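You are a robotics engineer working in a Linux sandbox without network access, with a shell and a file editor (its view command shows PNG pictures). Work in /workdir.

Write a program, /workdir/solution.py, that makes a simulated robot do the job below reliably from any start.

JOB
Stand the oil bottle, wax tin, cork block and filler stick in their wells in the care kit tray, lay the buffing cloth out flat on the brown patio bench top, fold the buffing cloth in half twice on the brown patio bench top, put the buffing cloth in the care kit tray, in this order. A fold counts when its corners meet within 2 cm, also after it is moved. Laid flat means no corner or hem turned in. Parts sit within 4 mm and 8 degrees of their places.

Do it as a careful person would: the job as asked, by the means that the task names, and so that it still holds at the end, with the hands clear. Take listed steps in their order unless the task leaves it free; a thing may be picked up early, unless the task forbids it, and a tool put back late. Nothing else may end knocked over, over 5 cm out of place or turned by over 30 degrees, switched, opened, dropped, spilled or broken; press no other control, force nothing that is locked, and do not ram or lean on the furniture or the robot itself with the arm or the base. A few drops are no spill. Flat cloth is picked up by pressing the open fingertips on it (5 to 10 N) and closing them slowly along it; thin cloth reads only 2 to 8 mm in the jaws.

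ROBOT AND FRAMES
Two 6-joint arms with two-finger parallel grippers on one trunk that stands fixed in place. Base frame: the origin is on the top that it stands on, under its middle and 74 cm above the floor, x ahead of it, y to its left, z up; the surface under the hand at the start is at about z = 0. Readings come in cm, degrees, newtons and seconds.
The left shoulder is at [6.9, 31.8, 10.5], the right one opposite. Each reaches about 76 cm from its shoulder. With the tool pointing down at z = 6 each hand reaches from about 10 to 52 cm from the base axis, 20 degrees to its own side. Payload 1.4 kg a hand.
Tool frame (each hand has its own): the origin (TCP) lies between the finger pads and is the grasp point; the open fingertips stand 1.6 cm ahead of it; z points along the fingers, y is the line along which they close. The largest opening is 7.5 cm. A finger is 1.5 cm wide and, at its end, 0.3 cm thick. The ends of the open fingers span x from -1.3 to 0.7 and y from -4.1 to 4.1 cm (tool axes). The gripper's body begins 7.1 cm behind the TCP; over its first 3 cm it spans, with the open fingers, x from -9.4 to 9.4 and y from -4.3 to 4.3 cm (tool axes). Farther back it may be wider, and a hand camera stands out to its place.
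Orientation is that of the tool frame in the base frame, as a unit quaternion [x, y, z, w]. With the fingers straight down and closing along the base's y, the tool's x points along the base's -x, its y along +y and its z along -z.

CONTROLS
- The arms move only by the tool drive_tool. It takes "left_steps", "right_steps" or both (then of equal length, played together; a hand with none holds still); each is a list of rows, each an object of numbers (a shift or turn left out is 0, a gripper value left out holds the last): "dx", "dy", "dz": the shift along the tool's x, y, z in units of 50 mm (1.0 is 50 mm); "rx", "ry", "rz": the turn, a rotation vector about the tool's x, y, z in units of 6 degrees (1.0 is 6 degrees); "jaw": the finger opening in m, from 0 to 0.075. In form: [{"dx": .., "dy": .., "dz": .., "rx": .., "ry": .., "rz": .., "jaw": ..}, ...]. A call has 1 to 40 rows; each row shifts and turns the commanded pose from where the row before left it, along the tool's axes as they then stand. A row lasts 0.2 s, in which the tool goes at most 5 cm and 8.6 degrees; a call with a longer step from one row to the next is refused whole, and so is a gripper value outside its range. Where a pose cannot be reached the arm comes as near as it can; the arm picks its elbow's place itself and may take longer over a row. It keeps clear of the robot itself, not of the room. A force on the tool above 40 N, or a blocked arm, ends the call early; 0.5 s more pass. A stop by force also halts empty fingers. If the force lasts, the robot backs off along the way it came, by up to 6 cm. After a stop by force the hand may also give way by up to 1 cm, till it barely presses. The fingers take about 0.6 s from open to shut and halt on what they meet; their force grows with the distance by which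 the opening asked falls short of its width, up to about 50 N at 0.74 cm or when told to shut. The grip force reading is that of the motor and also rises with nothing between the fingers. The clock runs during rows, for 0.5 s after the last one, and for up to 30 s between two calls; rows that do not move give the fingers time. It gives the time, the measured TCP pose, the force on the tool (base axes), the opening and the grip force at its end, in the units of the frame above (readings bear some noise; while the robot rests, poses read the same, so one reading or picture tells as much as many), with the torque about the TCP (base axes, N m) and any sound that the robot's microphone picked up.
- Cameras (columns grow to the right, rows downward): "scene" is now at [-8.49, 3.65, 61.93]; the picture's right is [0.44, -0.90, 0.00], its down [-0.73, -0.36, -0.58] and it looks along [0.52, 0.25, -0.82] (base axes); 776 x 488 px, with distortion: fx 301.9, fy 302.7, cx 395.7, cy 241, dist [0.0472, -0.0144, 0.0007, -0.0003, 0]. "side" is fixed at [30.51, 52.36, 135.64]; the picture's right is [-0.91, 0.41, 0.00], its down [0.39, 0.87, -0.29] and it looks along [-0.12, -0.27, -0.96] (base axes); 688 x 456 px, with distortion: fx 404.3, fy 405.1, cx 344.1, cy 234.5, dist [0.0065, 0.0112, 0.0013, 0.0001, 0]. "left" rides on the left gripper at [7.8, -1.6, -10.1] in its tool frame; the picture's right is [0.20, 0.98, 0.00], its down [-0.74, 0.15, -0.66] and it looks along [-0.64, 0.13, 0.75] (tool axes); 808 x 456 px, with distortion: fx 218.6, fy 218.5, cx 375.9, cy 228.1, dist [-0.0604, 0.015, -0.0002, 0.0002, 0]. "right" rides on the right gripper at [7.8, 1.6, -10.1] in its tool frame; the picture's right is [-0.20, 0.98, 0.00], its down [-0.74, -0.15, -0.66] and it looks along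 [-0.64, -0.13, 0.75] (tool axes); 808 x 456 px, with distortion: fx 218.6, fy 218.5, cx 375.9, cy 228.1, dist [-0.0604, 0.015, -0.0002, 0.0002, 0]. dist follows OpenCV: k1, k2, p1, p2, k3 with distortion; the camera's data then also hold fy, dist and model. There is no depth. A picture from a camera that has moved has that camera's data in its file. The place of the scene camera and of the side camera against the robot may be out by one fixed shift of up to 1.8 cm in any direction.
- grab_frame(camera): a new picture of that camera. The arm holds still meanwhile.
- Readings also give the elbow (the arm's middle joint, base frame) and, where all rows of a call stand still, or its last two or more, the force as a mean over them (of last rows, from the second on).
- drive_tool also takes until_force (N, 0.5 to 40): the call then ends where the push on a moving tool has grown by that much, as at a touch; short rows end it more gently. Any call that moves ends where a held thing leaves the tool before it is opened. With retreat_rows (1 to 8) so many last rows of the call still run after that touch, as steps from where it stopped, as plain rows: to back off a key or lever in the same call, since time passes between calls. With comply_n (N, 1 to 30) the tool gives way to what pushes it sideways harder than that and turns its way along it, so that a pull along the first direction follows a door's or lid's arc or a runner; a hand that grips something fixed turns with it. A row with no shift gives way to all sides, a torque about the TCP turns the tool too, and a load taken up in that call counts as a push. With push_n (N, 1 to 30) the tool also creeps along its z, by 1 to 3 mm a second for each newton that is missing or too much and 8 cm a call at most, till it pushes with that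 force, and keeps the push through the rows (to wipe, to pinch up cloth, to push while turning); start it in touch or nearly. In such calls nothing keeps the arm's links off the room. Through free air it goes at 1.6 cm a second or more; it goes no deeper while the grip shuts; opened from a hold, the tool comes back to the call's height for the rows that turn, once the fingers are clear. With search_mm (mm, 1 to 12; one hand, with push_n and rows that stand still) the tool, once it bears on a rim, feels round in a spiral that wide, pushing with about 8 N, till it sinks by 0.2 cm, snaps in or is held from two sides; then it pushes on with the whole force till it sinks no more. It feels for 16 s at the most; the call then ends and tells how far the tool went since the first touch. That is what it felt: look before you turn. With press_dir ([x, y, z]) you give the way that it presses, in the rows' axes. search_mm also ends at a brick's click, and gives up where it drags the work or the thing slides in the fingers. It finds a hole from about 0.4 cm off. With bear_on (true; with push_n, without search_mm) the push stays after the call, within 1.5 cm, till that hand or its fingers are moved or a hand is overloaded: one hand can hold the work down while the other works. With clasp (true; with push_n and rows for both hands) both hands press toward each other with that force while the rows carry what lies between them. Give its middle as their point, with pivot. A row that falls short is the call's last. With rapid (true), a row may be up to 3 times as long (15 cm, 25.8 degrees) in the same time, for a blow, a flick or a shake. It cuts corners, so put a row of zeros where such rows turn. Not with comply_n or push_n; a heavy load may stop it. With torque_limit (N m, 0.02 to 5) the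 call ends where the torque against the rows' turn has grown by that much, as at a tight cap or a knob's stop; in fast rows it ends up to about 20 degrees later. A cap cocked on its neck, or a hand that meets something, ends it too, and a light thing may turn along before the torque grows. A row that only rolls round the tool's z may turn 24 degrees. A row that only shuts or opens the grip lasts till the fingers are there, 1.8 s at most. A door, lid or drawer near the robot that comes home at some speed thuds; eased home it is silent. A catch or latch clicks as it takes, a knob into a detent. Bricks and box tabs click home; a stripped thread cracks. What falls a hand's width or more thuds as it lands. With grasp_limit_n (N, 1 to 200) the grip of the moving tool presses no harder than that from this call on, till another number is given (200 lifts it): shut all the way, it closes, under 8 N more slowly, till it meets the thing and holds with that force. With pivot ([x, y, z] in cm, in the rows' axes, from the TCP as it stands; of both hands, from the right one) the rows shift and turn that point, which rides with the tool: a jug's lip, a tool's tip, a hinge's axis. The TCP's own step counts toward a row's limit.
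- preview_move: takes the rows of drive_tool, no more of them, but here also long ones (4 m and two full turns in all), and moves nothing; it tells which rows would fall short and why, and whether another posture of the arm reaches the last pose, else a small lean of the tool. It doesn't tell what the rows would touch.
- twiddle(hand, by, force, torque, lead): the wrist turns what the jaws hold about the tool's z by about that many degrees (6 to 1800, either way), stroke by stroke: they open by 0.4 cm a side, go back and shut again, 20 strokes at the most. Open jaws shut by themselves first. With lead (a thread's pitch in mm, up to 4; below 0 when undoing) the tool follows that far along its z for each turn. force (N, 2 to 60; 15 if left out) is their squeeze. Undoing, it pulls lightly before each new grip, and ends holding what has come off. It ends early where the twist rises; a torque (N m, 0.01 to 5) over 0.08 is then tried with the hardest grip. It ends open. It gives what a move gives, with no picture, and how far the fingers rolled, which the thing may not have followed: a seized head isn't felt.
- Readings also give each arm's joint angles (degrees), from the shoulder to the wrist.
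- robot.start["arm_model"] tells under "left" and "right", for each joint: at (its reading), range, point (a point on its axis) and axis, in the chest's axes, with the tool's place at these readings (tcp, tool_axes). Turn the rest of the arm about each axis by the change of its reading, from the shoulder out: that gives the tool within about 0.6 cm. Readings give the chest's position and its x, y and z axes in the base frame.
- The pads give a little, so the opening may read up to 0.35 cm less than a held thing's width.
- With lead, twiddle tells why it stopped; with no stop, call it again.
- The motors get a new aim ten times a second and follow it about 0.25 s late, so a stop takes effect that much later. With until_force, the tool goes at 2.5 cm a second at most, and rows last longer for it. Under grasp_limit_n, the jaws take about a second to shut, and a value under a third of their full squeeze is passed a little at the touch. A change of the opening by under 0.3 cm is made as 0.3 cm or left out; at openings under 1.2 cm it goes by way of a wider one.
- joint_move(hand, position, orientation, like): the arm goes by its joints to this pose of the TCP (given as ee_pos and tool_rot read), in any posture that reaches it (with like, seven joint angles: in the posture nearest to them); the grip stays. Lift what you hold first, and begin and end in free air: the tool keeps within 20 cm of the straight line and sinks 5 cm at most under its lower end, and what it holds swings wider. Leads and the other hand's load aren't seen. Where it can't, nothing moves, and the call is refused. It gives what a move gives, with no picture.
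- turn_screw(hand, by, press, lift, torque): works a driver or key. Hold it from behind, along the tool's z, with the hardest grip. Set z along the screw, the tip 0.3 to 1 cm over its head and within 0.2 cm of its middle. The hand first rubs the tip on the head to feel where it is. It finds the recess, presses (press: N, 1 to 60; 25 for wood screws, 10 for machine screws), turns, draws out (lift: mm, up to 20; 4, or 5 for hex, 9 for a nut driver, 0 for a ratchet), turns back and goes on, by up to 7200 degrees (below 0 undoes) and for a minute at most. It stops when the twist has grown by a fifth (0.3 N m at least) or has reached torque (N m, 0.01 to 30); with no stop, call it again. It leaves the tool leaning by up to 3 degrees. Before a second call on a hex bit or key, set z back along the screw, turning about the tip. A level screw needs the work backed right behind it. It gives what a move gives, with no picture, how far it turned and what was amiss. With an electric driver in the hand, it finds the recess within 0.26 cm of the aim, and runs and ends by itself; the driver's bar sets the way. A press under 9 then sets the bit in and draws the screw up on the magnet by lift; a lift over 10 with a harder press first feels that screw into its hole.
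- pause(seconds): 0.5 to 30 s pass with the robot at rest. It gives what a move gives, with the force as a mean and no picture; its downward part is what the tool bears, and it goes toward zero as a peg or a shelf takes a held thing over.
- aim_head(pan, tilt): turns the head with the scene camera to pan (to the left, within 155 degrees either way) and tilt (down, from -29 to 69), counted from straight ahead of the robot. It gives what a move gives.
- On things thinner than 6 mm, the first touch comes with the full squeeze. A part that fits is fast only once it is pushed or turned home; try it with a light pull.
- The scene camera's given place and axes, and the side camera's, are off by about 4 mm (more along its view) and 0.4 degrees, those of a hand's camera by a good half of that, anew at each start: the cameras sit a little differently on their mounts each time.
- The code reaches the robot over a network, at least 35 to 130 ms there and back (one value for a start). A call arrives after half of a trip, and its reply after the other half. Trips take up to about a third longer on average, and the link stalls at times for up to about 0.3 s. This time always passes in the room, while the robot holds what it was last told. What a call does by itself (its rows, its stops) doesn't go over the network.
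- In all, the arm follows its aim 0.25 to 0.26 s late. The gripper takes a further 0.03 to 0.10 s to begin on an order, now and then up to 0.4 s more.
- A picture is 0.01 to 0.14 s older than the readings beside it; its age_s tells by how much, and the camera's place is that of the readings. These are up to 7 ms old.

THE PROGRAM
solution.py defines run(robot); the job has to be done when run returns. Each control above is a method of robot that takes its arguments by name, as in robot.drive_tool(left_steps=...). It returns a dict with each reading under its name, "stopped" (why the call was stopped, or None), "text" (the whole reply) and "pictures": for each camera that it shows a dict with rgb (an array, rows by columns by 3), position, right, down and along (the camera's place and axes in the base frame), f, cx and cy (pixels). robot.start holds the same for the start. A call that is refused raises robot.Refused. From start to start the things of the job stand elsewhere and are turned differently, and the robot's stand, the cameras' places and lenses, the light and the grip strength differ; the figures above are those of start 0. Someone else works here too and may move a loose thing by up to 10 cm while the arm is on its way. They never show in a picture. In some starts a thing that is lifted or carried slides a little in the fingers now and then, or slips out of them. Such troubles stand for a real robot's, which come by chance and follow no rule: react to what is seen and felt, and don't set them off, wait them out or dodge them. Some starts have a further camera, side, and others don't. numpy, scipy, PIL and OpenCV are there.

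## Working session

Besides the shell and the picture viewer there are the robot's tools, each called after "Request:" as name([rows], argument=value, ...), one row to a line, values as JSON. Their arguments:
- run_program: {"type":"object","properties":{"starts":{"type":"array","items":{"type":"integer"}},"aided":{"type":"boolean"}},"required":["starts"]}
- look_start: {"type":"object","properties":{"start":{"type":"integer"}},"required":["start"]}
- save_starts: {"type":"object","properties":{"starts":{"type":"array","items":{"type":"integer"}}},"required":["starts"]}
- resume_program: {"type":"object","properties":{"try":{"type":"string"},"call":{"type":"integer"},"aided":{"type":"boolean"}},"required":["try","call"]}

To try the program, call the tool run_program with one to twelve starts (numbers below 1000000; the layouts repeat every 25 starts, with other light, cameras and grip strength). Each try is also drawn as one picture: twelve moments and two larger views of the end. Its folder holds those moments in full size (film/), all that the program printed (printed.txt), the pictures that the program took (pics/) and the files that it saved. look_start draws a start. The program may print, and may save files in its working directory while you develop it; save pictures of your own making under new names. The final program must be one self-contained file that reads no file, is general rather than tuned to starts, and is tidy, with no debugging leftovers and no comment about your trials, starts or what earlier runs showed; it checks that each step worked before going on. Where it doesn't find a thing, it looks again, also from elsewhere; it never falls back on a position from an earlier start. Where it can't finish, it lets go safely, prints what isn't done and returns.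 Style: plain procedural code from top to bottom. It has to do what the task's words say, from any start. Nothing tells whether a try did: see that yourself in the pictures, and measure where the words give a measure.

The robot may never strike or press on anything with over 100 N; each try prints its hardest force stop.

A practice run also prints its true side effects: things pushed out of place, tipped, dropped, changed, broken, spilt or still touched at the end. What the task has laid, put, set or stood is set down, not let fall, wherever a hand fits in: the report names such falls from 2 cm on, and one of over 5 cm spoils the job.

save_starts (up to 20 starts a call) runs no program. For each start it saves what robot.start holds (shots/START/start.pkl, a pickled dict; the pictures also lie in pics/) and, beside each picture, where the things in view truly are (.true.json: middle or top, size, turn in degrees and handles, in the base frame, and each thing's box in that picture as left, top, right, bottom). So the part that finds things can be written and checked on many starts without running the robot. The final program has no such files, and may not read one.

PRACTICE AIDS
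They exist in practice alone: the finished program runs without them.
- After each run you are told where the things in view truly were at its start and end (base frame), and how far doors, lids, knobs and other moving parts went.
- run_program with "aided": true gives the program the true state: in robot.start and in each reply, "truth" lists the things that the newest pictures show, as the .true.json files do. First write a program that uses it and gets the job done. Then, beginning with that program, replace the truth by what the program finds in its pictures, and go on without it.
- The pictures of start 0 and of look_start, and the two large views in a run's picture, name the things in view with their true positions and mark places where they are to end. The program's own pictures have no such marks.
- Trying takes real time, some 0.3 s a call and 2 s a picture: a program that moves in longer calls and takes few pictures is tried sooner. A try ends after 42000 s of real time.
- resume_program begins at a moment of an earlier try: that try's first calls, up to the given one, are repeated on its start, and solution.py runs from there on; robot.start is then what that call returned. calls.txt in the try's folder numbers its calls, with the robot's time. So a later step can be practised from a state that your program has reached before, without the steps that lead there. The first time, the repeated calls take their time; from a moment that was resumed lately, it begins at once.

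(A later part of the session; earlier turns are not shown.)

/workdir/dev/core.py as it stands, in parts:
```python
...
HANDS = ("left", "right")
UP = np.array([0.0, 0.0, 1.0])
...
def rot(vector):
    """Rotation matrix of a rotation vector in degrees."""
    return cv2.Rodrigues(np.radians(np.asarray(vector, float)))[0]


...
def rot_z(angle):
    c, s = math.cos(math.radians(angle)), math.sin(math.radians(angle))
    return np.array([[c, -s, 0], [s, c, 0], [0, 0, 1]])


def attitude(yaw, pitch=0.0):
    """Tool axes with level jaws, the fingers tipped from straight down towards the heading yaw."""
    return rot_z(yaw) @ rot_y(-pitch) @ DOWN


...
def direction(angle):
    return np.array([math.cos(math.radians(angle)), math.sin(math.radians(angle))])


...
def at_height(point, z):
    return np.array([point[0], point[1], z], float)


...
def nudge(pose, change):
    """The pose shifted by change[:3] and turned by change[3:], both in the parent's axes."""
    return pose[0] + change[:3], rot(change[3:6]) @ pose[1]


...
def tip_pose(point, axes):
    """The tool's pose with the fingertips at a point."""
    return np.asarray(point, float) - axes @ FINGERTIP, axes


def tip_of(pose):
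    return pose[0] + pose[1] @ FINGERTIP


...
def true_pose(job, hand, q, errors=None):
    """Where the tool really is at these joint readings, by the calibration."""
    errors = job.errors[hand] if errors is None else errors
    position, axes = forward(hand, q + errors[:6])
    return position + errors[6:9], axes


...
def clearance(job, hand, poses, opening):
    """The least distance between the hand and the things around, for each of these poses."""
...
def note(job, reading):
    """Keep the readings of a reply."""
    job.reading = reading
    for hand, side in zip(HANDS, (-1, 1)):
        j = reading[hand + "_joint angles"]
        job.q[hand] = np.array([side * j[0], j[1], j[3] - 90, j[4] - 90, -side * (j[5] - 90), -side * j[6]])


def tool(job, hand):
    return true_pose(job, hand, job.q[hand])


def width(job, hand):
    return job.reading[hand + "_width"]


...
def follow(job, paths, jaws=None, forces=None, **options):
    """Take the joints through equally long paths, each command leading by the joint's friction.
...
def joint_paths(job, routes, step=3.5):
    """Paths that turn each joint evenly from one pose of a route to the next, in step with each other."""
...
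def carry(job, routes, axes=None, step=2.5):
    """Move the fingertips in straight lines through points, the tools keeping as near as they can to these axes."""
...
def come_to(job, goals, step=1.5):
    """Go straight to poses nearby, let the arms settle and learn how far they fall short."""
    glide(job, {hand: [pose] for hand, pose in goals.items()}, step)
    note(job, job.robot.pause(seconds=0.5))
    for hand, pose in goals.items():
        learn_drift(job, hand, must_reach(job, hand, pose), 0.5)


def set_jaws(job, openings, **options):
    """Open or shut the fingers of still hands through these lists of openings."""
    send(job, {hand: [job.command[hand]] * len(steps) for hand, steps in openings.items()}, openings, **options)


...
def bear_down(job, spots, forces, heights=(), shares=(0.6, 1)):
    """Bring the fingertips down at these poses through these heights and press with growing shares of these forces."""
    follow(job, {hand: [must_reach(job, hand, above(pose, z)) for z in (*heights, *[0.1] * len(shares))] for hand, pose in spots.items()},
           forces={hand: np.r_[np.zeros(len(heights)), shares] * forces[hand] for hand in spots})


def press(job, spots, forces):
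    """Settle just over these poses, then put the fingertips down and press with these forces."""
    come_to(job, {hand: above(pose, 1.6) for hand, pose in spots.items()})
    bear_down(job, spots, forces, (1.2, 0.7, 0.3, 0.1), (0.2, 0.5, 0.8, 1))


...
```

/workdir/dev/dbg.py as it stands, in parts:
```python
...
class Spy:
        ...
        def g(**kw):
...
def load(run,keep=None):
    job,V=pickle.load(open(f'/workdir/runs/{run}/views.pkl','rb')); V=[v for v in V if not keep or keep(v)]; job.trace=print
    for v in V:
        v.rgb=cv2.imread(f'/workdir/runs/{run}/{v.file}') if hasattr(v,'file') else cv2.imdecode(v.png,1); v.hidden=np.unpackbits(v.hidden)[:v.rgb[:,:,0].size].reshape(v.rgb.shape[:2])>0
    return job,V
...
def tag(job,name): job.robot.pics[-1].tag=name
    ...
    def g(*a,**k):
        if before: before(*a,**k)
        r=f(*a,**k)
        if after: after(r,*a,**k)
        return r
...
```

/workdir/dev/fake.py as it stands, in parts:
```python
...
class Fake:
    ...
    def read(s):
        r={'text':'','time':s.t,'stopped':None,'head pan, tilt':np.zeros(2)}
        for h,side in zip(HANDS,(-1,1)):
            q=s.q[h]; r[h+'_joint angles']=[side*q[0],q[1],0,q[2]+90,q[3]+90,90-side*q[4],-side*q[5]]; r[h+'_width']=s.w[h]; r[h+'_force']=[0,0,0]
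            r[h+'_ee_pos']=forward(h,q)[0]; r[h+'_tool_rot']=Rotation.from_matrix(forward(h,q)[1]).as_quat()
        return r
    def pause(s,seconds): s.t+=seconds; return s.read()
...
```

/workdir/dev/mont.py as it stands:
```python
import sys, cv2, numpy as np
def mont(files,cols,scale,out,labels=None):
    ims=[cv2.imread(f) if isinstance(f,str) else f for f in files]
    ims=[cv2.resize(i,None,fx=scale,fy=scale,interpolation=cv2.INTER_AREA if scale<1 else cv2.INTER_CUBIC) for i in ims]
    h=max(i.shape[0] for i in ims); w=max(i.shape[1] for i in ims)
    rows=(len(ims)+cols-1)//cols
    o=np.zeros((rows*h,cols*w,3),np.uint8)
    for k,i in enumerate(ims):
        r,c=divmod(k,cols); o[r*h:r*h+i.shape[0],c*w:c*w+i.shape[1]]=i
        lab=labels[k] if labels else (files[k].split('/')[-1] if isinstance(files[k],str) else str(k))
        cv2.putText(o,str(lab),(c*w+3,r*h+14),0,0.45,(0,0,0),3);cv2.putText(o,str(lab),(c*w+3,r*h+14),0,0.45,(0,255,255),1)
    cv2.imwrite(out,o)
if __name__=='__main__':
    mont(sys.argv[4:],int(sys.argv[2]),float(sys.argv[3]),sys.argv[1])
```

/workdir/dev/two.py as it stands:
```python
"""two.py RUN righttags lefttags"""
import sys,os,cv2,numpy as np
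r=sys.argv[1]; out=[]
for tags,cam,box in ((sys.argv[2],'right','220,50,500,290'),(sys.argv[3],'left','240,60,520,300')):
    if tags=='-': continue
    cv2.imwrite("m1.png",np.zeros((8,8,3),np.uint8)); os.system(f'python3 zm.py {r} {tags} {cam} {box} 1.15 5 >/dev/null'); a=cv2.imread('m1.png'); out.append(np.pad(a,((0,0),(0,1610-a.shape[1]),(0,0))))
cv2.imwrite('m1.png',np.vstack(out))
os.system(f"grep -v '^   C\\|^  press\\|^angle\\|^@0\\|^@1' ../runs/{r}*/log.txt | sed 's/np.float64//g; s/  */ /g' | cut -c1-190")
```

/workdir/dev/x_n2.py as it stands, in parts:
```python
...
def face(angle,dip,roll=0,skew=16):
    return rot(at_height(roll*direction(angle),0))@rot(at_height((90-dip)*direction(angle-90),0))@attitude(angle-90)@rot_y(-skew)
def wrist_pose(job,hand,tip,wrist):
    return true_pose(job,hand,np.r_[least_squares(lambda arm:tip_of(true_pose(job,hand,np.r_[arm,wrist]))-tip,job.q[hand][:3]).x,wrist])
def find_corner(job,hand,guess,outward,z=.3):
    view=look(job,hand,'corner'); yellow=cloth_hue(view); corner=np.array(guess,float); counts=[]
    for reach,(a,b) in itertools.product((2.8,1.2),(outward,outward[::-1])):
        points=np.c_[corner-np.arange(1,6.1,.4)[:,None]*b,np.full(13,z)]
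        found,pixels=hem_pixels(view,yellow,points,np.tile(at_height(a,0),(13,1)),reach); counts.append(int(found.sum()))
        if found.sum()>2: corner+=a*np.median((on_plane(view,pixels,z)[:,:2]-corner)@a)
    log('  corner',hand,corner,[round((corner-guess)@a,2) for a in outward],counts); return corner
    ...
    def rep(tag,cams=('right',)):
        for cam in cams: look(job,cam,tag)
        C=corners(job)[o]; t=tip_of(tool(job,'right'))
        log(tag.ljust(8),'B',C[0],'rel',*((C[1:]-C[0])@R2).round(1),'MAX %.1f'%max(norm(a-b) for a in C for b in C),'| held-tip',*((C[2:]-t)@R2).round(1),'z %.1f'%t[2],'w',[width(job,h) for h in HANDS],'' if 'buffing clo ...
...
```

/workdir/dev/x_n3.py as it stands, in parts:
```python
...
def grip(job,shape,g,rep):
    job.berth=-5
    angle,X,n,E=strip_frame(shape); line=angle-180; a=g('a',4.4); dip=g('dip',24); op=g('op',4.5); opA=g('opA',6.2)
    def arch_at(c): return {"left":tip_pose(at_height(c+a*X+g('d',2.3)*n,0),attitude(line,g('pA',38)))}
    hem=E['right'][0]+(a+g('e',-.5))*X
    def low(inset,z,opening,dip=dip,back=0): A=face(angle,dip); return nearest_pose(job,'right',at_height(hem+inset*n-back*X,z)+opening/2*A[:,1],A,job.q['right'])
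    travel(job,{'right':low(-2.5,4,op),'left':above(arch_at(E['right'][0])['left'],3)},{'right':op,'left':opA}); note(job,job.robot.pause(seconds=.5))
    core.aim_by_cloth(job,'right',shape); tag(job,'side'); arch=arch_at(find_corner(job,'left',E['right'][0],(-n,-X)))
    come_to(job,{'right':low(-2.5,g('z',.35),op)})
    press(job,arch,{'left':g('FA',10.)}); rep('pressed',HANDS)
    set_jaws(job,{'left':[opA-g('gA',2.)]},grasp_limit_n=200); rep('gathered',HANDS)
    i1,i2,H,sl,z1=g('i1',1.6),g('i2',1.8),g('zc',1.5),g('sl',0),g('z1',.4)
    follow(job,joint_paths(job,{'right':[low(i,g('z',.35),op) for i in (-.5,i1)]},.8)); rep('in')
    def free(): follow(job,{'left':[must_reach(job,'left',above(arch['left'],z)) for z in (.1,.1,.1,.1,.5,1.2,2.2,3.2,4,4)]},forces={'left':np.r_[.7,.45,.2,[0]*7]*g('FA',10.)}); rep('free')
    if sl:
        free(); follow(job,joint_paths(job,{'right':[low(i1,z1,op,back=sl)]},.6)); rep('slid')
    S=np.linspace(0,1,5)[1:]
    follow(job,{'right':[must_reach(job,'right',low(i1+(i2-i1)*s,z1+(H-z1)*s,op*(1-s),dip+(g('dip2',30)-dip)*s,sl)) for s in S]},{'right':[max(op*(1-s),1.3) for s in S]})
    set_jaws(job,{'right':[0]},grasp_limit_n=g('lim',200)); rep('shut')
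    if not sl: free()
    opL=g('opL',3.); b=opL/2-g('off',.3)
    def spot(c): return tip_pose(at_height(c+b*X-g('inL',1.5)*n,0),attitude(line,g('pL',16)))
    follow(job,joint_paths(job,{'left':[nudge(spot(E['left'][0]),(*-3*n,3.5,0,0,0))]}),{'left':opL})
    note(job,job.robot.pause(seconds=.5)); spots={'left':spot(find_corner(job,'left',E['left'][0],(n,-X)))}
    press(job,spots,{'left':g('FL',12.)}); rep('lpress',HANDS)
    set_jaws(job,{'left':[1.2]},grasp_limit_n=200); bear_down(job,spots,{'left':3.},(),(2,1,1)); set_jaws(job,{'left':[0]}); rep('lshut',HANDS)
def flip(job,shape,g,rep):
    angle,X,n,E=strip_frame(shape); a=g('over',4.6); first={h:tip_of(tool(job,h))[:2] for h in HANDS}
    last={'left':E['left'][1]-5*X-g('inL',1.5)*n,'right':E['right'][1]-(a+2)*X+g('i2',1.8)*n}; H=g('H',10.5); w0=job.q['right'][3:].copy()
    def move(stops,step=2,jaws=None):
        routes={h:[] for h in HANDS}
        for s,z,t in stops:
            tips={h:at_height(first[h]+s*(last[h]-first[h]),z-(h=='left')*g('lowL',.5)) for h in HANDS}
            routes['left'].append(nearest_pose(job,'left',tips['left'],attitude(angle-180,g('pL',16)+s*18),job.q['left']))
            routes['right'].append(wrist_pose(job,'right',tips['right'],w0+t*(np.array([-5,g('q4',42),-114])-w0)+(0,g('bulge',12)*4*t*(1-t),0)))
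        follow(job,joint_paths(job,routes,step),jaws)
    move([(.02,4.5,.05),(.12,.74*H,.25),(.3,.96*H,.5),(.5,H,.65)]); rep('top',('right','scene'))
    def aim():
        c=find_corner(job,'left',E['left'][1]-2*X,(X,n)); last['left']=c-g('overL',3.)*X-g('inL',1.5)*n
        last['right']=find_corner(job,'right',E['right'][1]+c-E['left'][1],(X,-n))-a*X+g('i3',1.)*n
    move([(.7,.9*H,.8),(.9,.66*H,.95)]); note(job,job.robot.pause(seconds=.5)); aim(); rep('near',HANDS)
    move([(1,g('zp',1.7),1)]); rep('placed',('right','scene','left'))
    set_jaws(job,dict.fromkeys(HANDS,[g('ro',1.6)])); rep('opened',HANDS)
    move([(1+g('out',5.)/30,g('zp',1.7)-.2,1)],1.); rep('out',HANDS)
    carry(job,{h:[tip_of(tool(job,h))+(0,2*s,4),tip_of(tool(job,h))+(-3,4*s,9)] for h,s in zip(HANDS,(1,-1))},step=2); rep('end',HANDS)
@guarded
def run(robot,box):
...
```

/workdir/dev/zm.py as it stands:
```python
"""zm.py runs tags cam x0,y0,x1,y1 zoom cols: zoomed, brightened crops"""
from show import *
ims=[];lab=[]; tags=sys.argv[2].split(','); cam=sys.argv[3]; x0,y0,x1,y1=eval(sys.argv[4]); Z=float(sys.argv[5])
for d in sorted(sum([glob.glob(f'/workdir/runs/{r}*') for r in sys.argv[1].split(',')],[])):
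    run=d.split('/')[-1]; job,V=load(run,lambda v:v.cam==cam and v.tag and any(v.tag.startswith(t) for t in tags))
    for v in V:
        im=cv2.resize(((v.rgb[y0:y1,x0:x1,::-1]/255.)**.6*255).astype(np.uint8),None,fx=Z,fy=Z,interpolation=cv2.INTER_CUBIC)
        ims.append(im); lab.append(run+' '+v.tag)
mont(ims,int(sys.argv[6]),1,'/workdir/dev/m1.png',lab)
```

View /workdir/dev/m1.png

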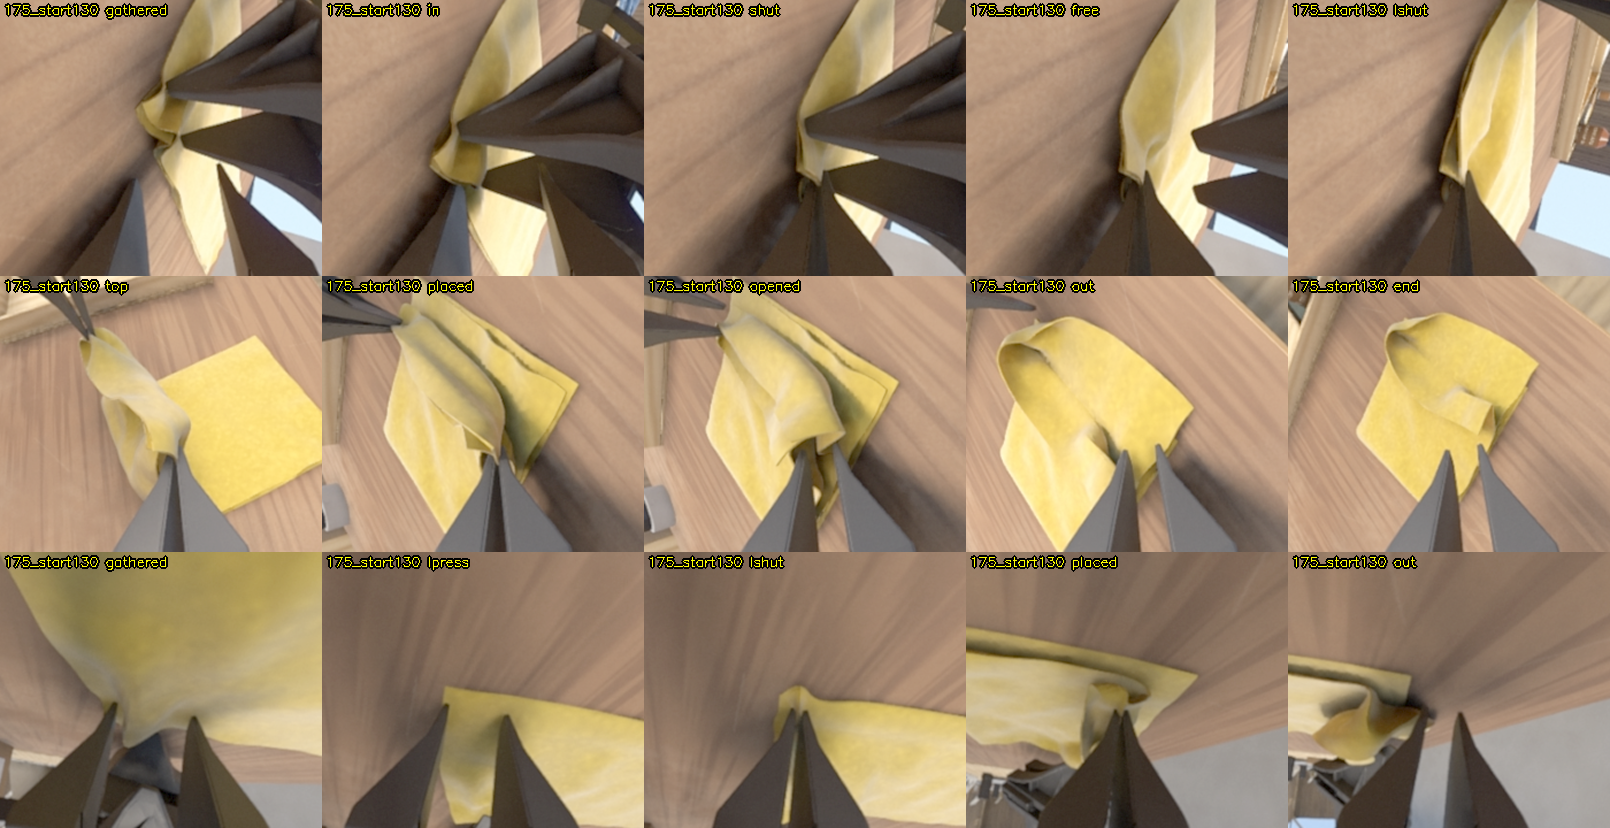

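```bash
cd /workdir/dev; python3 two.py 170 top,placed,opened,out,end -; cat > t126.py <<'EOF'
from fake import *
import x_n2
job=pickle.load(open('/workdir/runs/125_start130/job_7.pkl','rb')); job.trace=lambda *a:None; job.hook=lambda *a:None; job.on_cloth=True; job.edge=62; job.aim=dict.fromkeys(HANDS,np.zeros(3)); F=Fake(job)
job.errors['right'][:9]=0; job.q['right']=np.array([-10,60,0,-5,45,0.])
for angle,c,skew in ((100,(37,-21),16),(110,(37,-21),16),(110,(37,-21),28),(120,(37,-23),28),(100,(30,-21),16),(110,(30,-21),16),(110,(30,-21),28)):
    X,n=direction(angle-90),direction(angle); hem=np.array(c)+(17.6-6.5)*X-7*n; print(angle,c,skew,hem.round(1)); R2=np.c_[at_height(X,0),at_height(n,0),UP]
    for q4,z in ((42,2.2),(50,2.2),(58,2.2),(58,4),(66,4)):
        P=x_n2.wrist_pose(job,'right',at_height(hem,z),np.array([-4,q4,-116.])); M=R2.T@P[1]@x_n2.face(angle,0,skew=skew).T@R2
        print('  ',q4,z,'overhang',(-M[:,0]).round(2),'inward',M[:,1].round(2),'finger',(R2.T@P[1][:,2]).round(2),'clear %.1f'%clearance(job,'right',[P],1.6).min())
EOF
python3 t126.py
```

```text
VARIANT run='125_start130',call=7
aim left [-0.07 0.09 0. ] [-0.03 0.04 0.01 0.14] 14 0.2
aim right [ 0.82 -1.07 0. ] [ 0.07 0.12 -0.06 0.02] 53 0.3
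pressed B [ 57.1 -25.2 0.2] rel [-0.5 0.4 0.1] [-35.7 -0.2 1.1] [-35.2 -0.5 0.1] MAX 35.7 | held-tip [-3.7 1.4 -0.5] [-3.2 1.1 -1.5] z 1.8 w [6.04, 2.98] 
gathered B [ 55.7 -26. 0.2] rel [-0.6 0.4 0.2] [-34. 0.3 0.4] [-33.6 0.3 -0.1] MAX 34.0 | held-tip [-3.5 1.5 -1.2] [-3.1 1.4 -1.7] z 1.8 w [3.94, 2.98] 
in B [ 55.7 -26. 0.2] rel [-0.6 0.4 0.2] [-33.8 0.2 0.6] [-33.3 0.2 0.4] MAX 33.8 | held-tip [-3.7 -1.8 -0.9] [-3.2 -1.8 -1.1] z 1.7 w [3.94, 3.0] 
lifted B [ 55.7 -26. 0.2] rel [-0.6 0.4 0.2] [-33.7 0.2 1.1] [-32.7 0.1 0.5] MAX 33.7 | held-tip [-3.4 -1.7 -0.1] [-2.5 -1.9 -0.7] z 1.4 w [3.94, 1.2] 
shut B [ 55.6 -26.2 0.2] rel [-0.6 0.3 0.1] [-33.5 0.6 2.1] [-32.9 0.6 1.3] MAX 33.6 | held-tip [-3.4 -1.4 0.9] [-2.8 -1.4 0.1] z 1.4 w [3.94, 0.33] 
free B [ 55.6 -26.2 0.2] rel [-0.6 0.3 0.1] [-33.6 0.3 2. ] [-32.8 0.5 1.4] MAX 33.6 | held-tip [-3.5 -1.8 0.8] [-2.8 -1.5 0.2] z 1.4 w [3.94, 0.33] 
lpress B [ 55.6 -26.2 0.2] rel [-0.6 0.4 0.1] [-33.6 0.3 2. ] [-32.8 0.5 1.4] MAX 33.6 | held-tip [-3.6 -1.7 0.8] [-2.8 -1.5 0.2] z 1.4 w [4.44, 0.33] 
lshut B [ 55.6 -26.2 0.2] rel [-0.6 0.4 0.1] [-33.6 0.3 2. ] [-32.7 0.4 1.4] MAX 33.6 | held-tip [-3.6 -1.7 0.8] [-2.7 -1.6 0.2] z 1.4 w [0.0, 0.33] 
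top B [ 55.6 -26.2 0.2] rel [-0.6 0.4 0.1] [-15.8 0.5 15. ] [-16.4 1.5 14. ] MAX 21.8 | held-tip [-0.4 -1.5 4.4] [-1. -0.5 3.4] z 10.8 w [0.0, 0.32] 
placed B [ 55.6 -26.1 0.2] rel [-0.6 0.3 0.1] [1.1 0.6 7.1] [-0.2 1.8 6.8] MAX 7.2 | held-tip [ 2.1 -1.2 3.9] [0.7 0. 3.6] z 3.4 w [0.0, 0.3] 
opened B [ 55.6 -26.1 0.2] rel [-0.5 0.3 0.2] [1.5 0.6 6.7] [-0.2 1.1 6.1] MAX 6.9 | held-tip [ 2.4 -1.1 3.5] [ 0.8 -0.7 2.9] z 3.4 w [0.0, 1.6] 
out B [ 55.6 -26.2 0.2] rel [-0.5 0.4 0.1] [4.4 0.3 1.8] [2.6 0.7 1.2] MAX 5.2 | held-tip [ 5.4 2. -2.4] [ 3.7 2.4 -3. ] z 4.4 w [0.0, 1.6] 
lopen B [ 55.6 -26.2 0.2] rel [-0.5 0.4 0.1] [4.4 0.3 1.8] [2.6 0.7 1.2] MAX 5.2 | held-tip [ 5.4 2.1 -2.5] [ 3.6 2.5 -3.1] z 4.5 w [4.0, 1.6] 
end B [ 55.6 -26.2 0.2] rel [-0.5 0.4 0.1] [4.4 0.3 1.8] [2.6 0.7 1.2] MAX 5.2 | held-tip [ 9.3 5.6 -11.1] [ 7.6 6. -11.7] z 13.1 w [4.0, 1.6] 
@2 fold call 61 t 768 open 0.23 cover 0.24 sides [ 5.9 18.4 20. 22.6] gaps [0.1 0.3 0.4 0.2] pairs [0.7 1.9 2.9 3.3 4.7 5.2] w [4.0, 1.6]
100 (37, -21) 16 [ 49.1 -26. ]
   42 2.2 overhang [0.85 0.1  0.51] inward [ 0.23  0.81 -0.54] finger [-0.02  0.75 -0.66] clear 1.5
   50 2.2 overhang [ 0.87 -0.06  0.5 ] inward [ 0.3   0.85 -0.43] finger [ 0.05  0.83 -0.55] clear -0.1
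   58 2.2 overhang [ 0.86 -0.22  0.46] inward [ 0.38  0.87 -0.31] finger [ 0.13  0.9  -0.43] clear -1.4
   58 4 overhang [ 0.85 -0.21  0.49] inward [ 0.39  0.86 -0.32] finger [ 0.14  0.89 -0.44] clear 0.3
   66 4 overhang [ 0.83 -0.36  0.42] inward [ 0.47  0.86 -0.2 ] finger [ 0.23  0.92 -0.31] clear -0.8
110 (37, -21) 16 [ 49.8 -23.8]
   42 2.2 overhang [0.85 0.01 0.53] inward [ 0.33  0.77 -0.55] finger [ 0.09  0.73 -0.67] clear 1.5
   50 2.2 overhang [ 0.84 -0.15  0.52] inward [ 0.41  0.8  -0.43] finger [ 0.16  0.81 -0.56] clear -0.1
   58 2.2 overhang [ 0.82 -0.31  0.48] inward [ 0.49  0.81 -0.31] finger [ 0.24  0.87 -0.44] clear -1.5
   58 4 overhang [ 0.81 -0.3   0.51] inward [ 0.5   0.81 -0.32] finger [ 0.26  0.86 -0.45] clear 0.2
   66 4 overhang [ 0.77 -0.45  0.45] inward [ 0.57  0.79 -0.2 ] finger [ 0.34  0.88 -0.32] clear -1.0
110 (37, -21) 28 [ 49.8 -23.8]
   42 2.2 overhang [ 0.76 -0.15  0.63] inward [ 0.5   0.75 -0.43] finger [ 0.09  0.73 -0.67] clear 1.5
   50 2.2 overhang [ 0.74 -0.31  0.6 ] inward [ 0.58  0.75 -0.31] finger [ 0.16  0.81 -0.56] clear -0.1
   58 2.2 overhang [ 0.7  -0.47  0.54] inward [ 0.65  0.73 -0.21] finger [ 0.24  0.87 -0.44] clear -1.5
   58 4 overhang [ 0.68 -0.46  0.57] inward [ 0.66  0.73 -0.2 ] finger [ 0.26  0.86 -0.45] clear 0.2
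   66 4 overhang [ 0.64 -0.6   0.48] inward [ 0.72  0.68 -0.11] finger [ 0.34  0.88 -0.32] clear -1.0
120 (37, -23) 28 [ 50.1 -23.5]
   42 2.2 overhang [ 0.72 -0.27  0.64] inward [ 0.62  0.66 -0.43] finger [ 0.21  0.71 -0.68] clear 1.5
   50 2.2 overhang [ 0.67 -0.43  0.61] inward [ 0.7   0.65 -0.31] finger [ 0.3   0.77 -0.56] clear -0.1
   58 2.2 overhang [ 0.61 -0.58  0.54] inward [ 0.76  0.61 -0.21] finger [ 0.39  0.81 -0.44] clear -1.5
   58 4 overhang [ 0.6  -0.56  0.57] inward [ 0.77  0.61 -0.2 ] finger [ 0.4   0.8  -0.45] clear 0.2
   66 4 overhang [ 0.53 -0.69  0.49] inward [ 0.83  0.55 -0.1 ] finger [ 0.48  0.81 -0.32] clear -1.0
100 (30, -21) 16 [ 42.1 -26. ]
   42 2.2 overhang [0.93 0.02 0.37] inward [ 0.18  0.84 -0.51] finger [-0.08  0.8  -0.59] clear 1.6
   50 2.2 overhang [ 0.93 -0.15  0.33] inward [ 0.28  0.87 -0.4 ] finger [ 0.01  0.88 -0.47] clear 0.2
   58 2.2 overhang [ 0.91 -0.32  0.26] inward [ 0.39  0.88 -0.29] finger [ 0.12  0.93 -0.35] clear -0.8
   58 4 overhang [ 0.9  -0.31  0.3 ] inward [ 0.4   0.87 -0.29] finger [ 0.13  0.92 -0.37] clear 0.8
   66 4 overhang [ 0.86 -0.46  0.22] inward [ 0.5   0.84 -0.2 ] finger [ 0.24  0.94 -0.25] clear 0.1
110 (30, -21) 16 [ 42.8 -23.8]
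   42 2.2 overhang [ 0.92 -0.08  0.39] inward [ 0.28  0.81 -0.52] finger [ 0.02  0.8  -0.6 ] clear 1.6
   50 2.2 overhang [ 0.9  -0.25  0.35] inward [ 0.38  0.83 -0.4 ] finger [ 0.12  0.87 -0.48] clear 0.2
   58 2.2 overhang [ 0.87 -0.4   0.29] inward [ 0.48  0.83 -0.29] finger [ 0.22  0.91 -0.36] clear -0.9
   58 4 overhang [ 0.86 -0.4   0.33] inward [ 0.49  0.82 -0.3 ] finger [ 0.24  0.89 -0.38] clear 0.7
   66 4 overhang [ 0.8  -0.54  0.25] inward [ 0.59  0.78 -0.2 ] finger [ 0.34  0.9  -0.26] clear -0.0
110 (30, -21) 28 [ 42.8 -23.8]
   42 2.2 overhang [ 0.84 -0.24  0.49] inward [ 0.47  0.78 -0.42] finger [ 0.02  0.8  -0.6 ] clear 1.6
   50 2.2 overhang [ 0.8  -0.41  0.43] inward [ 0.56  0.76 -0.32] finger [ 0.12  0.87 -0.48] clear 0.2
   58 2.2 overhang [ 0.75 -0.57  0.34] inward [ 0.65  0.72 -0.23] finger [ 0.22  0.91 -0.36] clear -0.9
   58 4 overhang [ 0.74 -0.56  0.39] inward [ 0.66  0.72 -0.22] finger [ 0.24  0.89 -0.38] clear 0.7
   66 4 overhang [ 0.66 -0.69  0.28] inward [ 0.74  0.66 -0.14] finger [ 0.34  0.9  -0.26] clear -0.0
```

View /workdir/dev/m1.png

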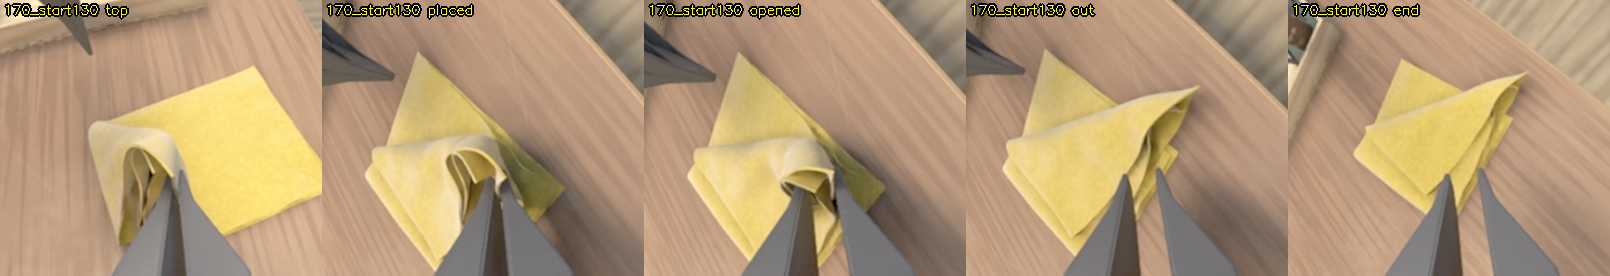

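```bash
cd /workdir/dev; python3 - <<'EOF'
s=open('x_n3.py').read()
s=s.replace("A=face(angle,dip);","A=face(angle,dip,skew=g('skew',2));")
s=s.replace("g('i1',1.6),g('i2',1.8)","g('i1',2.1),g('i2',2.3)").replace("g('zc',1.5)","g('zc',1.7)").replace("g('d',2.3)","g('d',2.8)")
s=s.replace("S=np.linspace(0,1,5)[1:]","S=np.linspace(0,1,9)[1:]").replace("[max(op*(1-s),1.3) for s in S]","[max(op*(1.125-s),1.3) for s in S]")
a=s.index("    set_jaws(job,dict.fromkeys(HANDS,[g('ro'"); b=s.index("@guarded")
s=s[:a]+"""    set_jaws(job,{'left':[g('lo',1.6)]}); t=tip_of(tool(job,'left')); X3=at_height(X,0)
    carry(job,{'left':[t+4*X3-at_height(g('lin',.8)*n,0),t+5*X3+3*UP]},step=1); rep('swept',HANDS)
    carry(job,{'left':[t+at_height(3*n,8)]},step=2)
    set_jaws(job,{'right':[g('ro',1.4)]}); rep('opened'); p=tool(job,'right')
    follow(job,joint_paths(job,{'right':[wrist_pose(job,'right',tip_of(p)+at_height(-k*n,z),job.q['right'][3:]) for k,z in ((3.5,1.),(6,6))]},1.)); rep('end',HANDS)
"""+s[b:]
s=s.replace("g('over',4.6)","g('over',4.3)").replace("np.array([-5,g('q4',42),-114])","np.array([-4,g('q4',45),-116])")
open('x_n3.py','w').write(s)
EOF
cp x_n3.py ../solution.py; echo "run='125_start130',call=7,opL=2.6" > queue.txt
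```

```text
(no output)
```

Request:
resume_program(try="163_start130", call=357, aided=true)

```text
start 130: the program ran to its end; ended at 781 s after 69 calls; force stops 0; side effects: none; picture: runs/176_start130/film.png
truly, at the start (base frame, cm): worktop oil bottle middle [50.2, 34.7, 5.2], turned 119.0 degrees; wax tin middle [39.8, -10.5, 1.9], turned -20.0 degrees; cork block middle [54.2, 0.0, 1.9], turned 137.0 degrees; filler stick middle [59.3, 22.9, 3.4], turned 0.0 degrees; buffing cloth middle [9.4, 66.1, 2.1], its own corners [[22.5, 68.5, 0.4], [10.2, 70.7, 0.1], [-3.1, 69.0, 0.1], [5.3, 56.1, 0.1]], 20% lying open; brown patio bench top top [27.0, -15.0, 0.0], turned -90.0 degrees; care kit tray top [28.6, 17.0, 0.6], turned -90.0 degrees; care kit tray middle [32.5, 17.0, 1.8], turned 90.0 degrees
truly, at the end (base frame, cm): worktop oil bottle middle [44.6, 8.1, 5.8], turned 52.0 degrees; wax tin middle [44.5, 14.8, 2.5], turned -19.0 degrees; cork block middle [44.6, 21.9, 2.5], turned -90.0 degrees; filler stick middle [44.7, 26.8, 4.0], turned -13.0 degrees; buffing cloth middle [45.0, -20.5, 0.8], its own corners [[54.9, -27.3, 2.5], [55.5, -25.6, 0.4], [56.2, -25.7, 0.3], [53.6, -27.2, 1.8]], 26% lying open; brown patio bench top top [27.0, -15.0, 0.0], turned -90.0 degrees; care kit tray top [28.6, 17.0, 0.6], turned -90.0 degrees; care kit carton middle [4.5, -61.0, 5.5], turned 96.0 degrees
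```

```bash
cd /workdir/dev; python3 two.py 176 gathered,in,shut,free,lshut,top,placed,swept,opened,end gathered,lpress,lshut,placed,swept
```

```text
VARIANT run='125_start130',call=7,opL=2.6
aim right [ 0.94 -1.07 0. ] [ 0.25 0.05 -0.07 0.08] 65 0.2
 corner left [ 22.13 -32.6 ] [(-0.0), (0.31)] [0, 13, 0, 13]
pressed B [ 57.1 -25.3 0.2] rel [-0.5 0.4 0.1] [-35.4 -0.8 0. ] [-35. -0.9 -0.1] MAX 35.4 | held-tip [-3.9 0.7 -2.2] [-3.5 0.6 -2.3] z 2.4 w [6.24, 4.54] 
gathered B [ 56.6 -25.6 0.3] rel [-0.7 0.4 0.1] [-34.1 -0.7 0. ] [-34. -0.6 -0.2] MAX 34.2 | held-tip [-3.2 0.7 -2.1] [-3.1 0.7 -2.3] z 2.4 w [4.06, 4.54] 
in B [ 56.6 -25.6 0.3] rel [-0.7 0.4 0.1] [-34.1 -0.7 0.3] [-33.8 -0.7 -0.1] MAX 34.2 | held-tip [-3.2 -2.3 -1.9] [-2.9 -2.3 -2.3] z 2.5 w [4.05, 4.5] 
shut B [ 56.4 -25.8 0.3] rel [-0.8 0.3 0.1] [-34.3 1.3 2.2] [-32.2 0.8 1.5] MAX 34.3 | held-tip [-3.4 -1.3 0.9] [-1.3 -1.7 0.2] z 1.6 w [4.05, 0.29] 
free B [ 56.4 -25.8 0.3] rel [-0.8 0.3 0.1] [-34.3 0.8 2. ] [-32.2 0.7 1.6] MAX 34.3 | held-tip [-3.3 -1.8 0.7] [-1.3 -1.8 0.3] z 1.6 w [4.04, 0.29] 
 corner left [ 18.24 -17.22] [(-1.66), (1.13)] [13, 6, 13, 6]
lpress B [ 56.3 -25.8 0.3] rel [-0.8 0.3 0.1] [-34.2 0.7 2. ] [-32.1 0.8 1.6] MAX 34.2 | held-tip [-3.3 -1.8 0.7] [-1.3 -1.8 0.3] z 1.6 w [2.62, 0.29] 
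lshut B [ 56.2 -25.8 0.3] rel [-0.7 0.4 0.1] [-34.1 0.7 2. ] [-32. 0.8 1.6] MAX 34.1 | held-tip [-3.3 -1.9 0.7] [-1.2 -1.8 0.3] z 1.6 w [0.01, 0.29] 
top B [ 56.2 -25.8 0.3] rel [-0.7 0.4 0.1] [-17.7 1.6 14.3] [-18.7 1.6 12.6] MAX 22.8 | held-tip [ 0.1 -0.7 4.1] [-0.8 -0.7 2.4] z 10.5 w [0.0, 0.27] 
 corner left [53.6 -8.97] [(1.52), (-0.23)] [13, 13, 13, 13]
 corner right [ 55.68 -26.66] [(-1.68), (0.51)] [13, 13, 13, 13]
near B [ 56.2 -25.8 0.3] rel [-0.7 0.4 0.1] [-5.1 1.5 10.5] [-7.2 1.8 9.7] MAX 12.2 | held-tip [ 2.3 -0.4 3.5] [ 0.2 -0.1 2.7] z 7.3 w [0.0, 0.27] 
placed B [ 56.2 -25.8 0.2] rel [-0.7 0.4 0.1] [-1.9 -0.5 4.7] [-4.3 0.1 4.5] MAX 6.2 | held-tip [ 3. -0.8 2.8] [ 0.7 -0.2 2.6] z 2.1 w [0.0, 0.27] 
swept B [ 56.2 -25.8 0.2] rel [-0.7 0.4 0.1] [-1.9 -0.4 4.7] [-4.2 0.1 4.6] MAX 6.2 | held-tip [ 2.9 -0.7 2.7] [ 0.7 -0.1 2.6] z 2.2 w [1.6, 0.27] 
opened B [ 56.2 -25.8 0.3] rel [-0.7 0.4 0. ] [-1.9 -0.4 4.4] [-3.8 -0.3 3.8] MAX 5.4 | held-tip [ 2.9 -0.7 2.6] [ 1. -0.6 2. ] z 2.1 w [1.6, 1.36] 
end B [ 56.2 -25.7 0.3] rel [-0.7 0.2 0.1] [-1.6 -1.3 2.2] [-2.9 -0.9 1.5] MAX 3.4 | held-tip [ 3.5 4.5 -5.4] [ 2.3 4.9 -6.1] z 7.9 w [1.6, 1.36] 
@2 fold call 69 t 780 open 0.26 cover 0.27 sides [16.9 19. 17.7 18.6] gaps [0.2 0.6 1. 0.6] pairs [0.7 1.5 2.8 2.9 3. 3.4] w [1.6, 1.36]
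```

View /workdir/dev/m1.png

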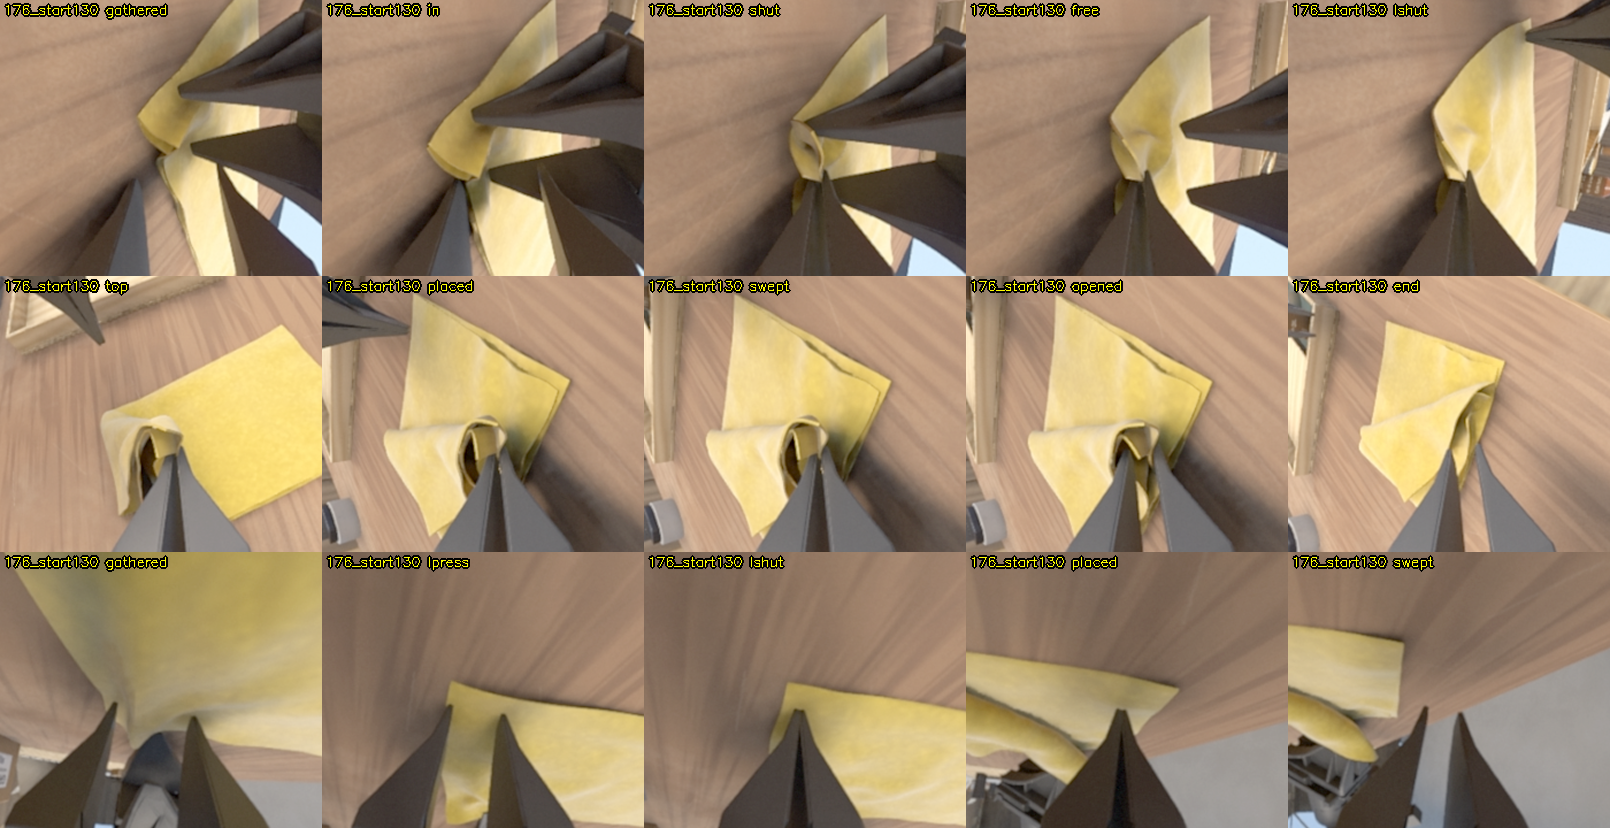

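```bash
cd /workdir/dev; cat > t127.py <<'EOF'
from show import *
for r in sys.argv[1].split(','):
  run=glob.glob(f'/workdir/runs/{r}*')[0].split('/')[-1]
  job,V=load(run,lambda v:v.cam=='right' and v.tag in sys.argv[2].split(','))
  for v in V:
    P=true_pose(job,'right',v.arms['right']); w=v.reading['right_width']; low=tip_of(P)-w/2*P[1][:,1]; R2=rot_z(13)
    print(r,v.tag.ljust(9),'low finger',((low-(22.3,-32.4,0))@R2).round(1),'F',(np.array(v.reading['right_force'])@R2).round(1),'T',(np.array(v.reading['right_wrist_torque'])@R2).round(2),v.arms['right'].round(1),'LF',v.reading['left_force'])
EOF
python3 t127.py 172,175,176 side,pressed,gathered,in,shut,free
```

```text
172 side      low finger [ 3.2 -3.6  4.1] F [-2.8  3.7 -0.5] T [-0.09  0.11  0.01] [-41.8  19.6  23.7  -9.   44.4  54.5] LF [2.2, -6.9, 2.1]
172 pressed   low finger [ 3.6 -2.8  0.5] F [-3.1  3.6  1.4] T [-0.02  0.1   0.01] [-40.1  28.7  24.2 -12.9  45.6  58.4] LF [0.8, -3.1, 15.8]
172 gathered  low finger [ 3.6 -2.8  0.5] F [-2.2  3.4  2.3] T [-0.02  0.04  0.  ] [-40.   28.8  24.2 -12.9  45.7  58.4] LF [-1.5, 2.5, 13.6]
172 in        low finger [3.9 0.6 0.5] F [ 1.1 -5.9  0.7] T [-0.05  0.05  0.05] [-35.4  21.9  33.  -20.6  49.2  52.6] LF [-0.6, 2.5, 13.0]
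172 free      low finger [3.9 0.8 0.5] F [ 0.6 -7.4  1.9] T [-0.08  0.07  0.12] [-35.1  21.8  33.2 -20.7  49.4  52.3] LF [-3.7, 10.5, -1.1]
172 shut      low finger [2.  1.2 1.1] F [-0.4  3.6  1.2] T [-0.09  0.07  0.05] [-40.   27.9  32.6 -15.7  48.3  60.9] LF [-2.9, 9.1, -1.4]
175 side      low finger [ 3.4 -4.2  4.2] F [-2.4  3.6 -1. ] T [-0.07  0.06 -0.01] [-43.9  18.4  24.6  -9.   47.7  52.3] LF [-3.5, 10.3, -1.7]
175 pressed   low finger [ 4.  -3.   0.6] F [-2.6  4.   1.6] T [-0.06  0.11  0.07] [-41.1  31.8  22.3  -8.7  48.9  60.4] LF [-2.1, 1.2, 12.8]
175 gathered  low finger [ 4.  -3.   0.6] F [-1.2  3.8  0.1] T [-0.02  0.11  0.02] [-41.1  31.8  22.3  -8.7  48.9  60.4] LF [-0.9, -4.1, 14.7]
175 in        low finger [4.1 0.7 0.7] F [-0.8 -8.8  1.5] T [-0.13  0.06  0.09] [-36.3  30.3  28.1 -11.1  52.8  60. ] LF [-0.3, -2.9, 16.4]
175 shut      low finger [4.2 1.3 1.3] F [ 0.8 -5.1  0. ] T [ 0.13 -0.07  0.01] [-35.3  27.1  30.5 -18.2  50.9  55.4] LF [0.0, -2.8, 15.9]
175 free      low finger [4.2 1.3 1.3] F [ 0.3 -3.7  0.2] T [-0.02 -0.08  0.01] [-35.3  27.1  30.5 -18.2  50.9  55.1] LF [-4.0, 11.1, -2.2]
176 side      low finger [ 3.5 -4.1  4.4] F [-2.8  3.5 -1.2] T [-0.09  0.09 -0.04] [-38.1  16.7  22.   -9.2  41.1  48.2] LF [0.7, -1.5, 2.5]
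176 pressed   low finger [ 3.9 -3.   0.5] F [-1.9  4.   0.5] T [-0.08  0.06 -0.01] [-35.6  30.1  19.9  -9.4  42.2  54.7] LF [1.1, -3.0, 14.4]
176 gathered  low finger [ 3.9 -3.   0.5] F [-4.   3.7  0.9] T [-0.06  0.08  0.02] [-35.6  30.1  19.8  -9.4  42.2  54.7] LF [-1.0, -4.9, 15.3]
176 in        low finger [4.  0.1 0.5] F [ -1.3 -12.5   9.3] T [-0.17  0.04  0.  ] [-31.   31.1  22.5  -9.1  45.1  56.3] LF [-0.6, -2.6, 15.5]
176 shut      low finger [3.9 1.9 1.5] F [ 1.6 -4.5 -0.3] T [ 0.01 -0.03  0.02] [-28.1  32.7  22.6 -10.5  43.9  55.1] LF [-0.5, 0.9, 14.3]
176 free      low finger [3.9 1.9 1.5] F [ 1.2 -4.5 -0.2] T [ 0.01 -0.01  0.04] [-28.1  32.6  22.7 -10.5  43.8  55.1] LF [-3.3, 11.3, -2.2]
```

```bash
cd /workdir/dev; python3 - <<'EOF'
s=open('x_n3.py').read()
s=s.replace("g('z',.35)","g('z',.8)").replace("g('z1',.4)","g('z1',.8)").replace("g('i1',2.1),g('i2',2.3)","g('i1',2.2),g('i2',2.2)")
s=s.replace("come_to(job,{'right':low(-2.5,g('z',.8),op)})","come_to(job,{'right':low(-2.2,g('z',.8),op)})").replace("low(-2.5,4,op)","low(-4.,4,op)")
a=s.index("    opL=g('opL',3.)"); b=s.index("def flip")
s=s[:a]+"""    c=E['left'][0]; lean=g('lean',6.)
    for opL in g('opL',3.2)+np.array([0,.5,1.]):
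        def spot(c): return tip_pose(at_height(c+(opL/2-g('off',.4))*X-g('inL',1.5)*n,0),rot(at_height(-lean*n,0))@attitude(line,g('pL',16)))
        follow(job,joint_paths(job,{'left':[nudge(spot(c),(*-3*n,3.5,0,0,0))]}),{'left':opL})
        note(job,job.robot.pause(seconds=.5)); c=find_corner(job,'left',c,(n,-X)); spots={'left':spot(c)}
        press(job,spots,{'left':g('FL',12.)}); rep('lpress',HANDS)
        set_jaws(job,{'left':[1.2]},grasp_limit_n=200); bear_down(job,spots,{'left':3.},(),(2,1,1)); set_jaws(job,{'left':[0]}); rep('lshut',HANDS)
        if width(job,'left')>.15: break
        bear_down(job,spots,{'left':0.},(.1,.1),(0,)); carry(job,{'left':[tip_of(spots['left'])+3*UP]})
"""+s[b:]
open('x_n3.py','w').write(s)
EOF
python3 -c "
from core import *
n=direction(100);X=direction(10);A=rot(at_height(-6*n,0))@attitude(-80,16);print(A[:,1]@at_height(X,0),A[2,1])"
cp x_n3.py ../solution.py; echo "run='125_start130',call=7" > queue.txt
```

```text
0.9945218953682733 0.10452846326765346
```

Request:
resume_program(try="163_start130", call=357, aided=true)

```text
start 130: the program ran to its end; ended at 790 s after 85 calls; force stops 0; side effects: none; picture: runs/177_start130/film.png
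truly, at the start (base frame, cm): worktop oil bottle middle [50.2, 34.7, 5.2], turned 119.0 degrees; wax tin middle [39.8, -10.5, 1.9], turned -20.0 degrees; cork block middle [54.2, 0.0, 1.9], turned 137.0 degrees; filler stick middle [59.3, 22.9, 3.4], turned 0.0 degrees; buffing cloth middle [9.4, 66.1, 2.1], its own corners [[22.5, 68.5, 0.4], [10.2, 70.7, 0.1], [-3.1, 69.0, 0.1], [5.3, 56.1, 0.1]], 20% lying open; brown patio bench top top [27.0, -15.0, 0.0], turned -90.0 degrees; care kit tray top [28.6, 17.0, 0.6], turned -90.0 degrees; care kit tray middle [32.5, 17.0, 1.8], turned 90.0 degrees
truly, at the end (base frame, cm): worktop oil bottle middle [44.6, 8.3, 5.8], turned 52.0 degrees; wax tin middle [44.5, 14.8, 2.5], turned -19.0 degrees; cork block middle [44.6, 21.9, 2.5], turned -90.0 degrees; filler stick middle [44.7, 26.8, 4.0], turned -13.0 degrees; buffing cloth middle [44.4, -18.2, 0.6], its own corners [[56.4, -24.8, 0.1], [54.6, -24.4, 0.3], [55.4, -24.5, 0.1], [34.7, -15.2, 3.0]], 27% lying open; brown patio bench top top [27.0, -15.0, 0.0], turned -90.0 degrees; care kit tray top [28.6, 17.0, 0.6], turned -90.0 degrees; care kit carton middle [4.5, -61.0, 5.5], turned 96.0 degrees
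```

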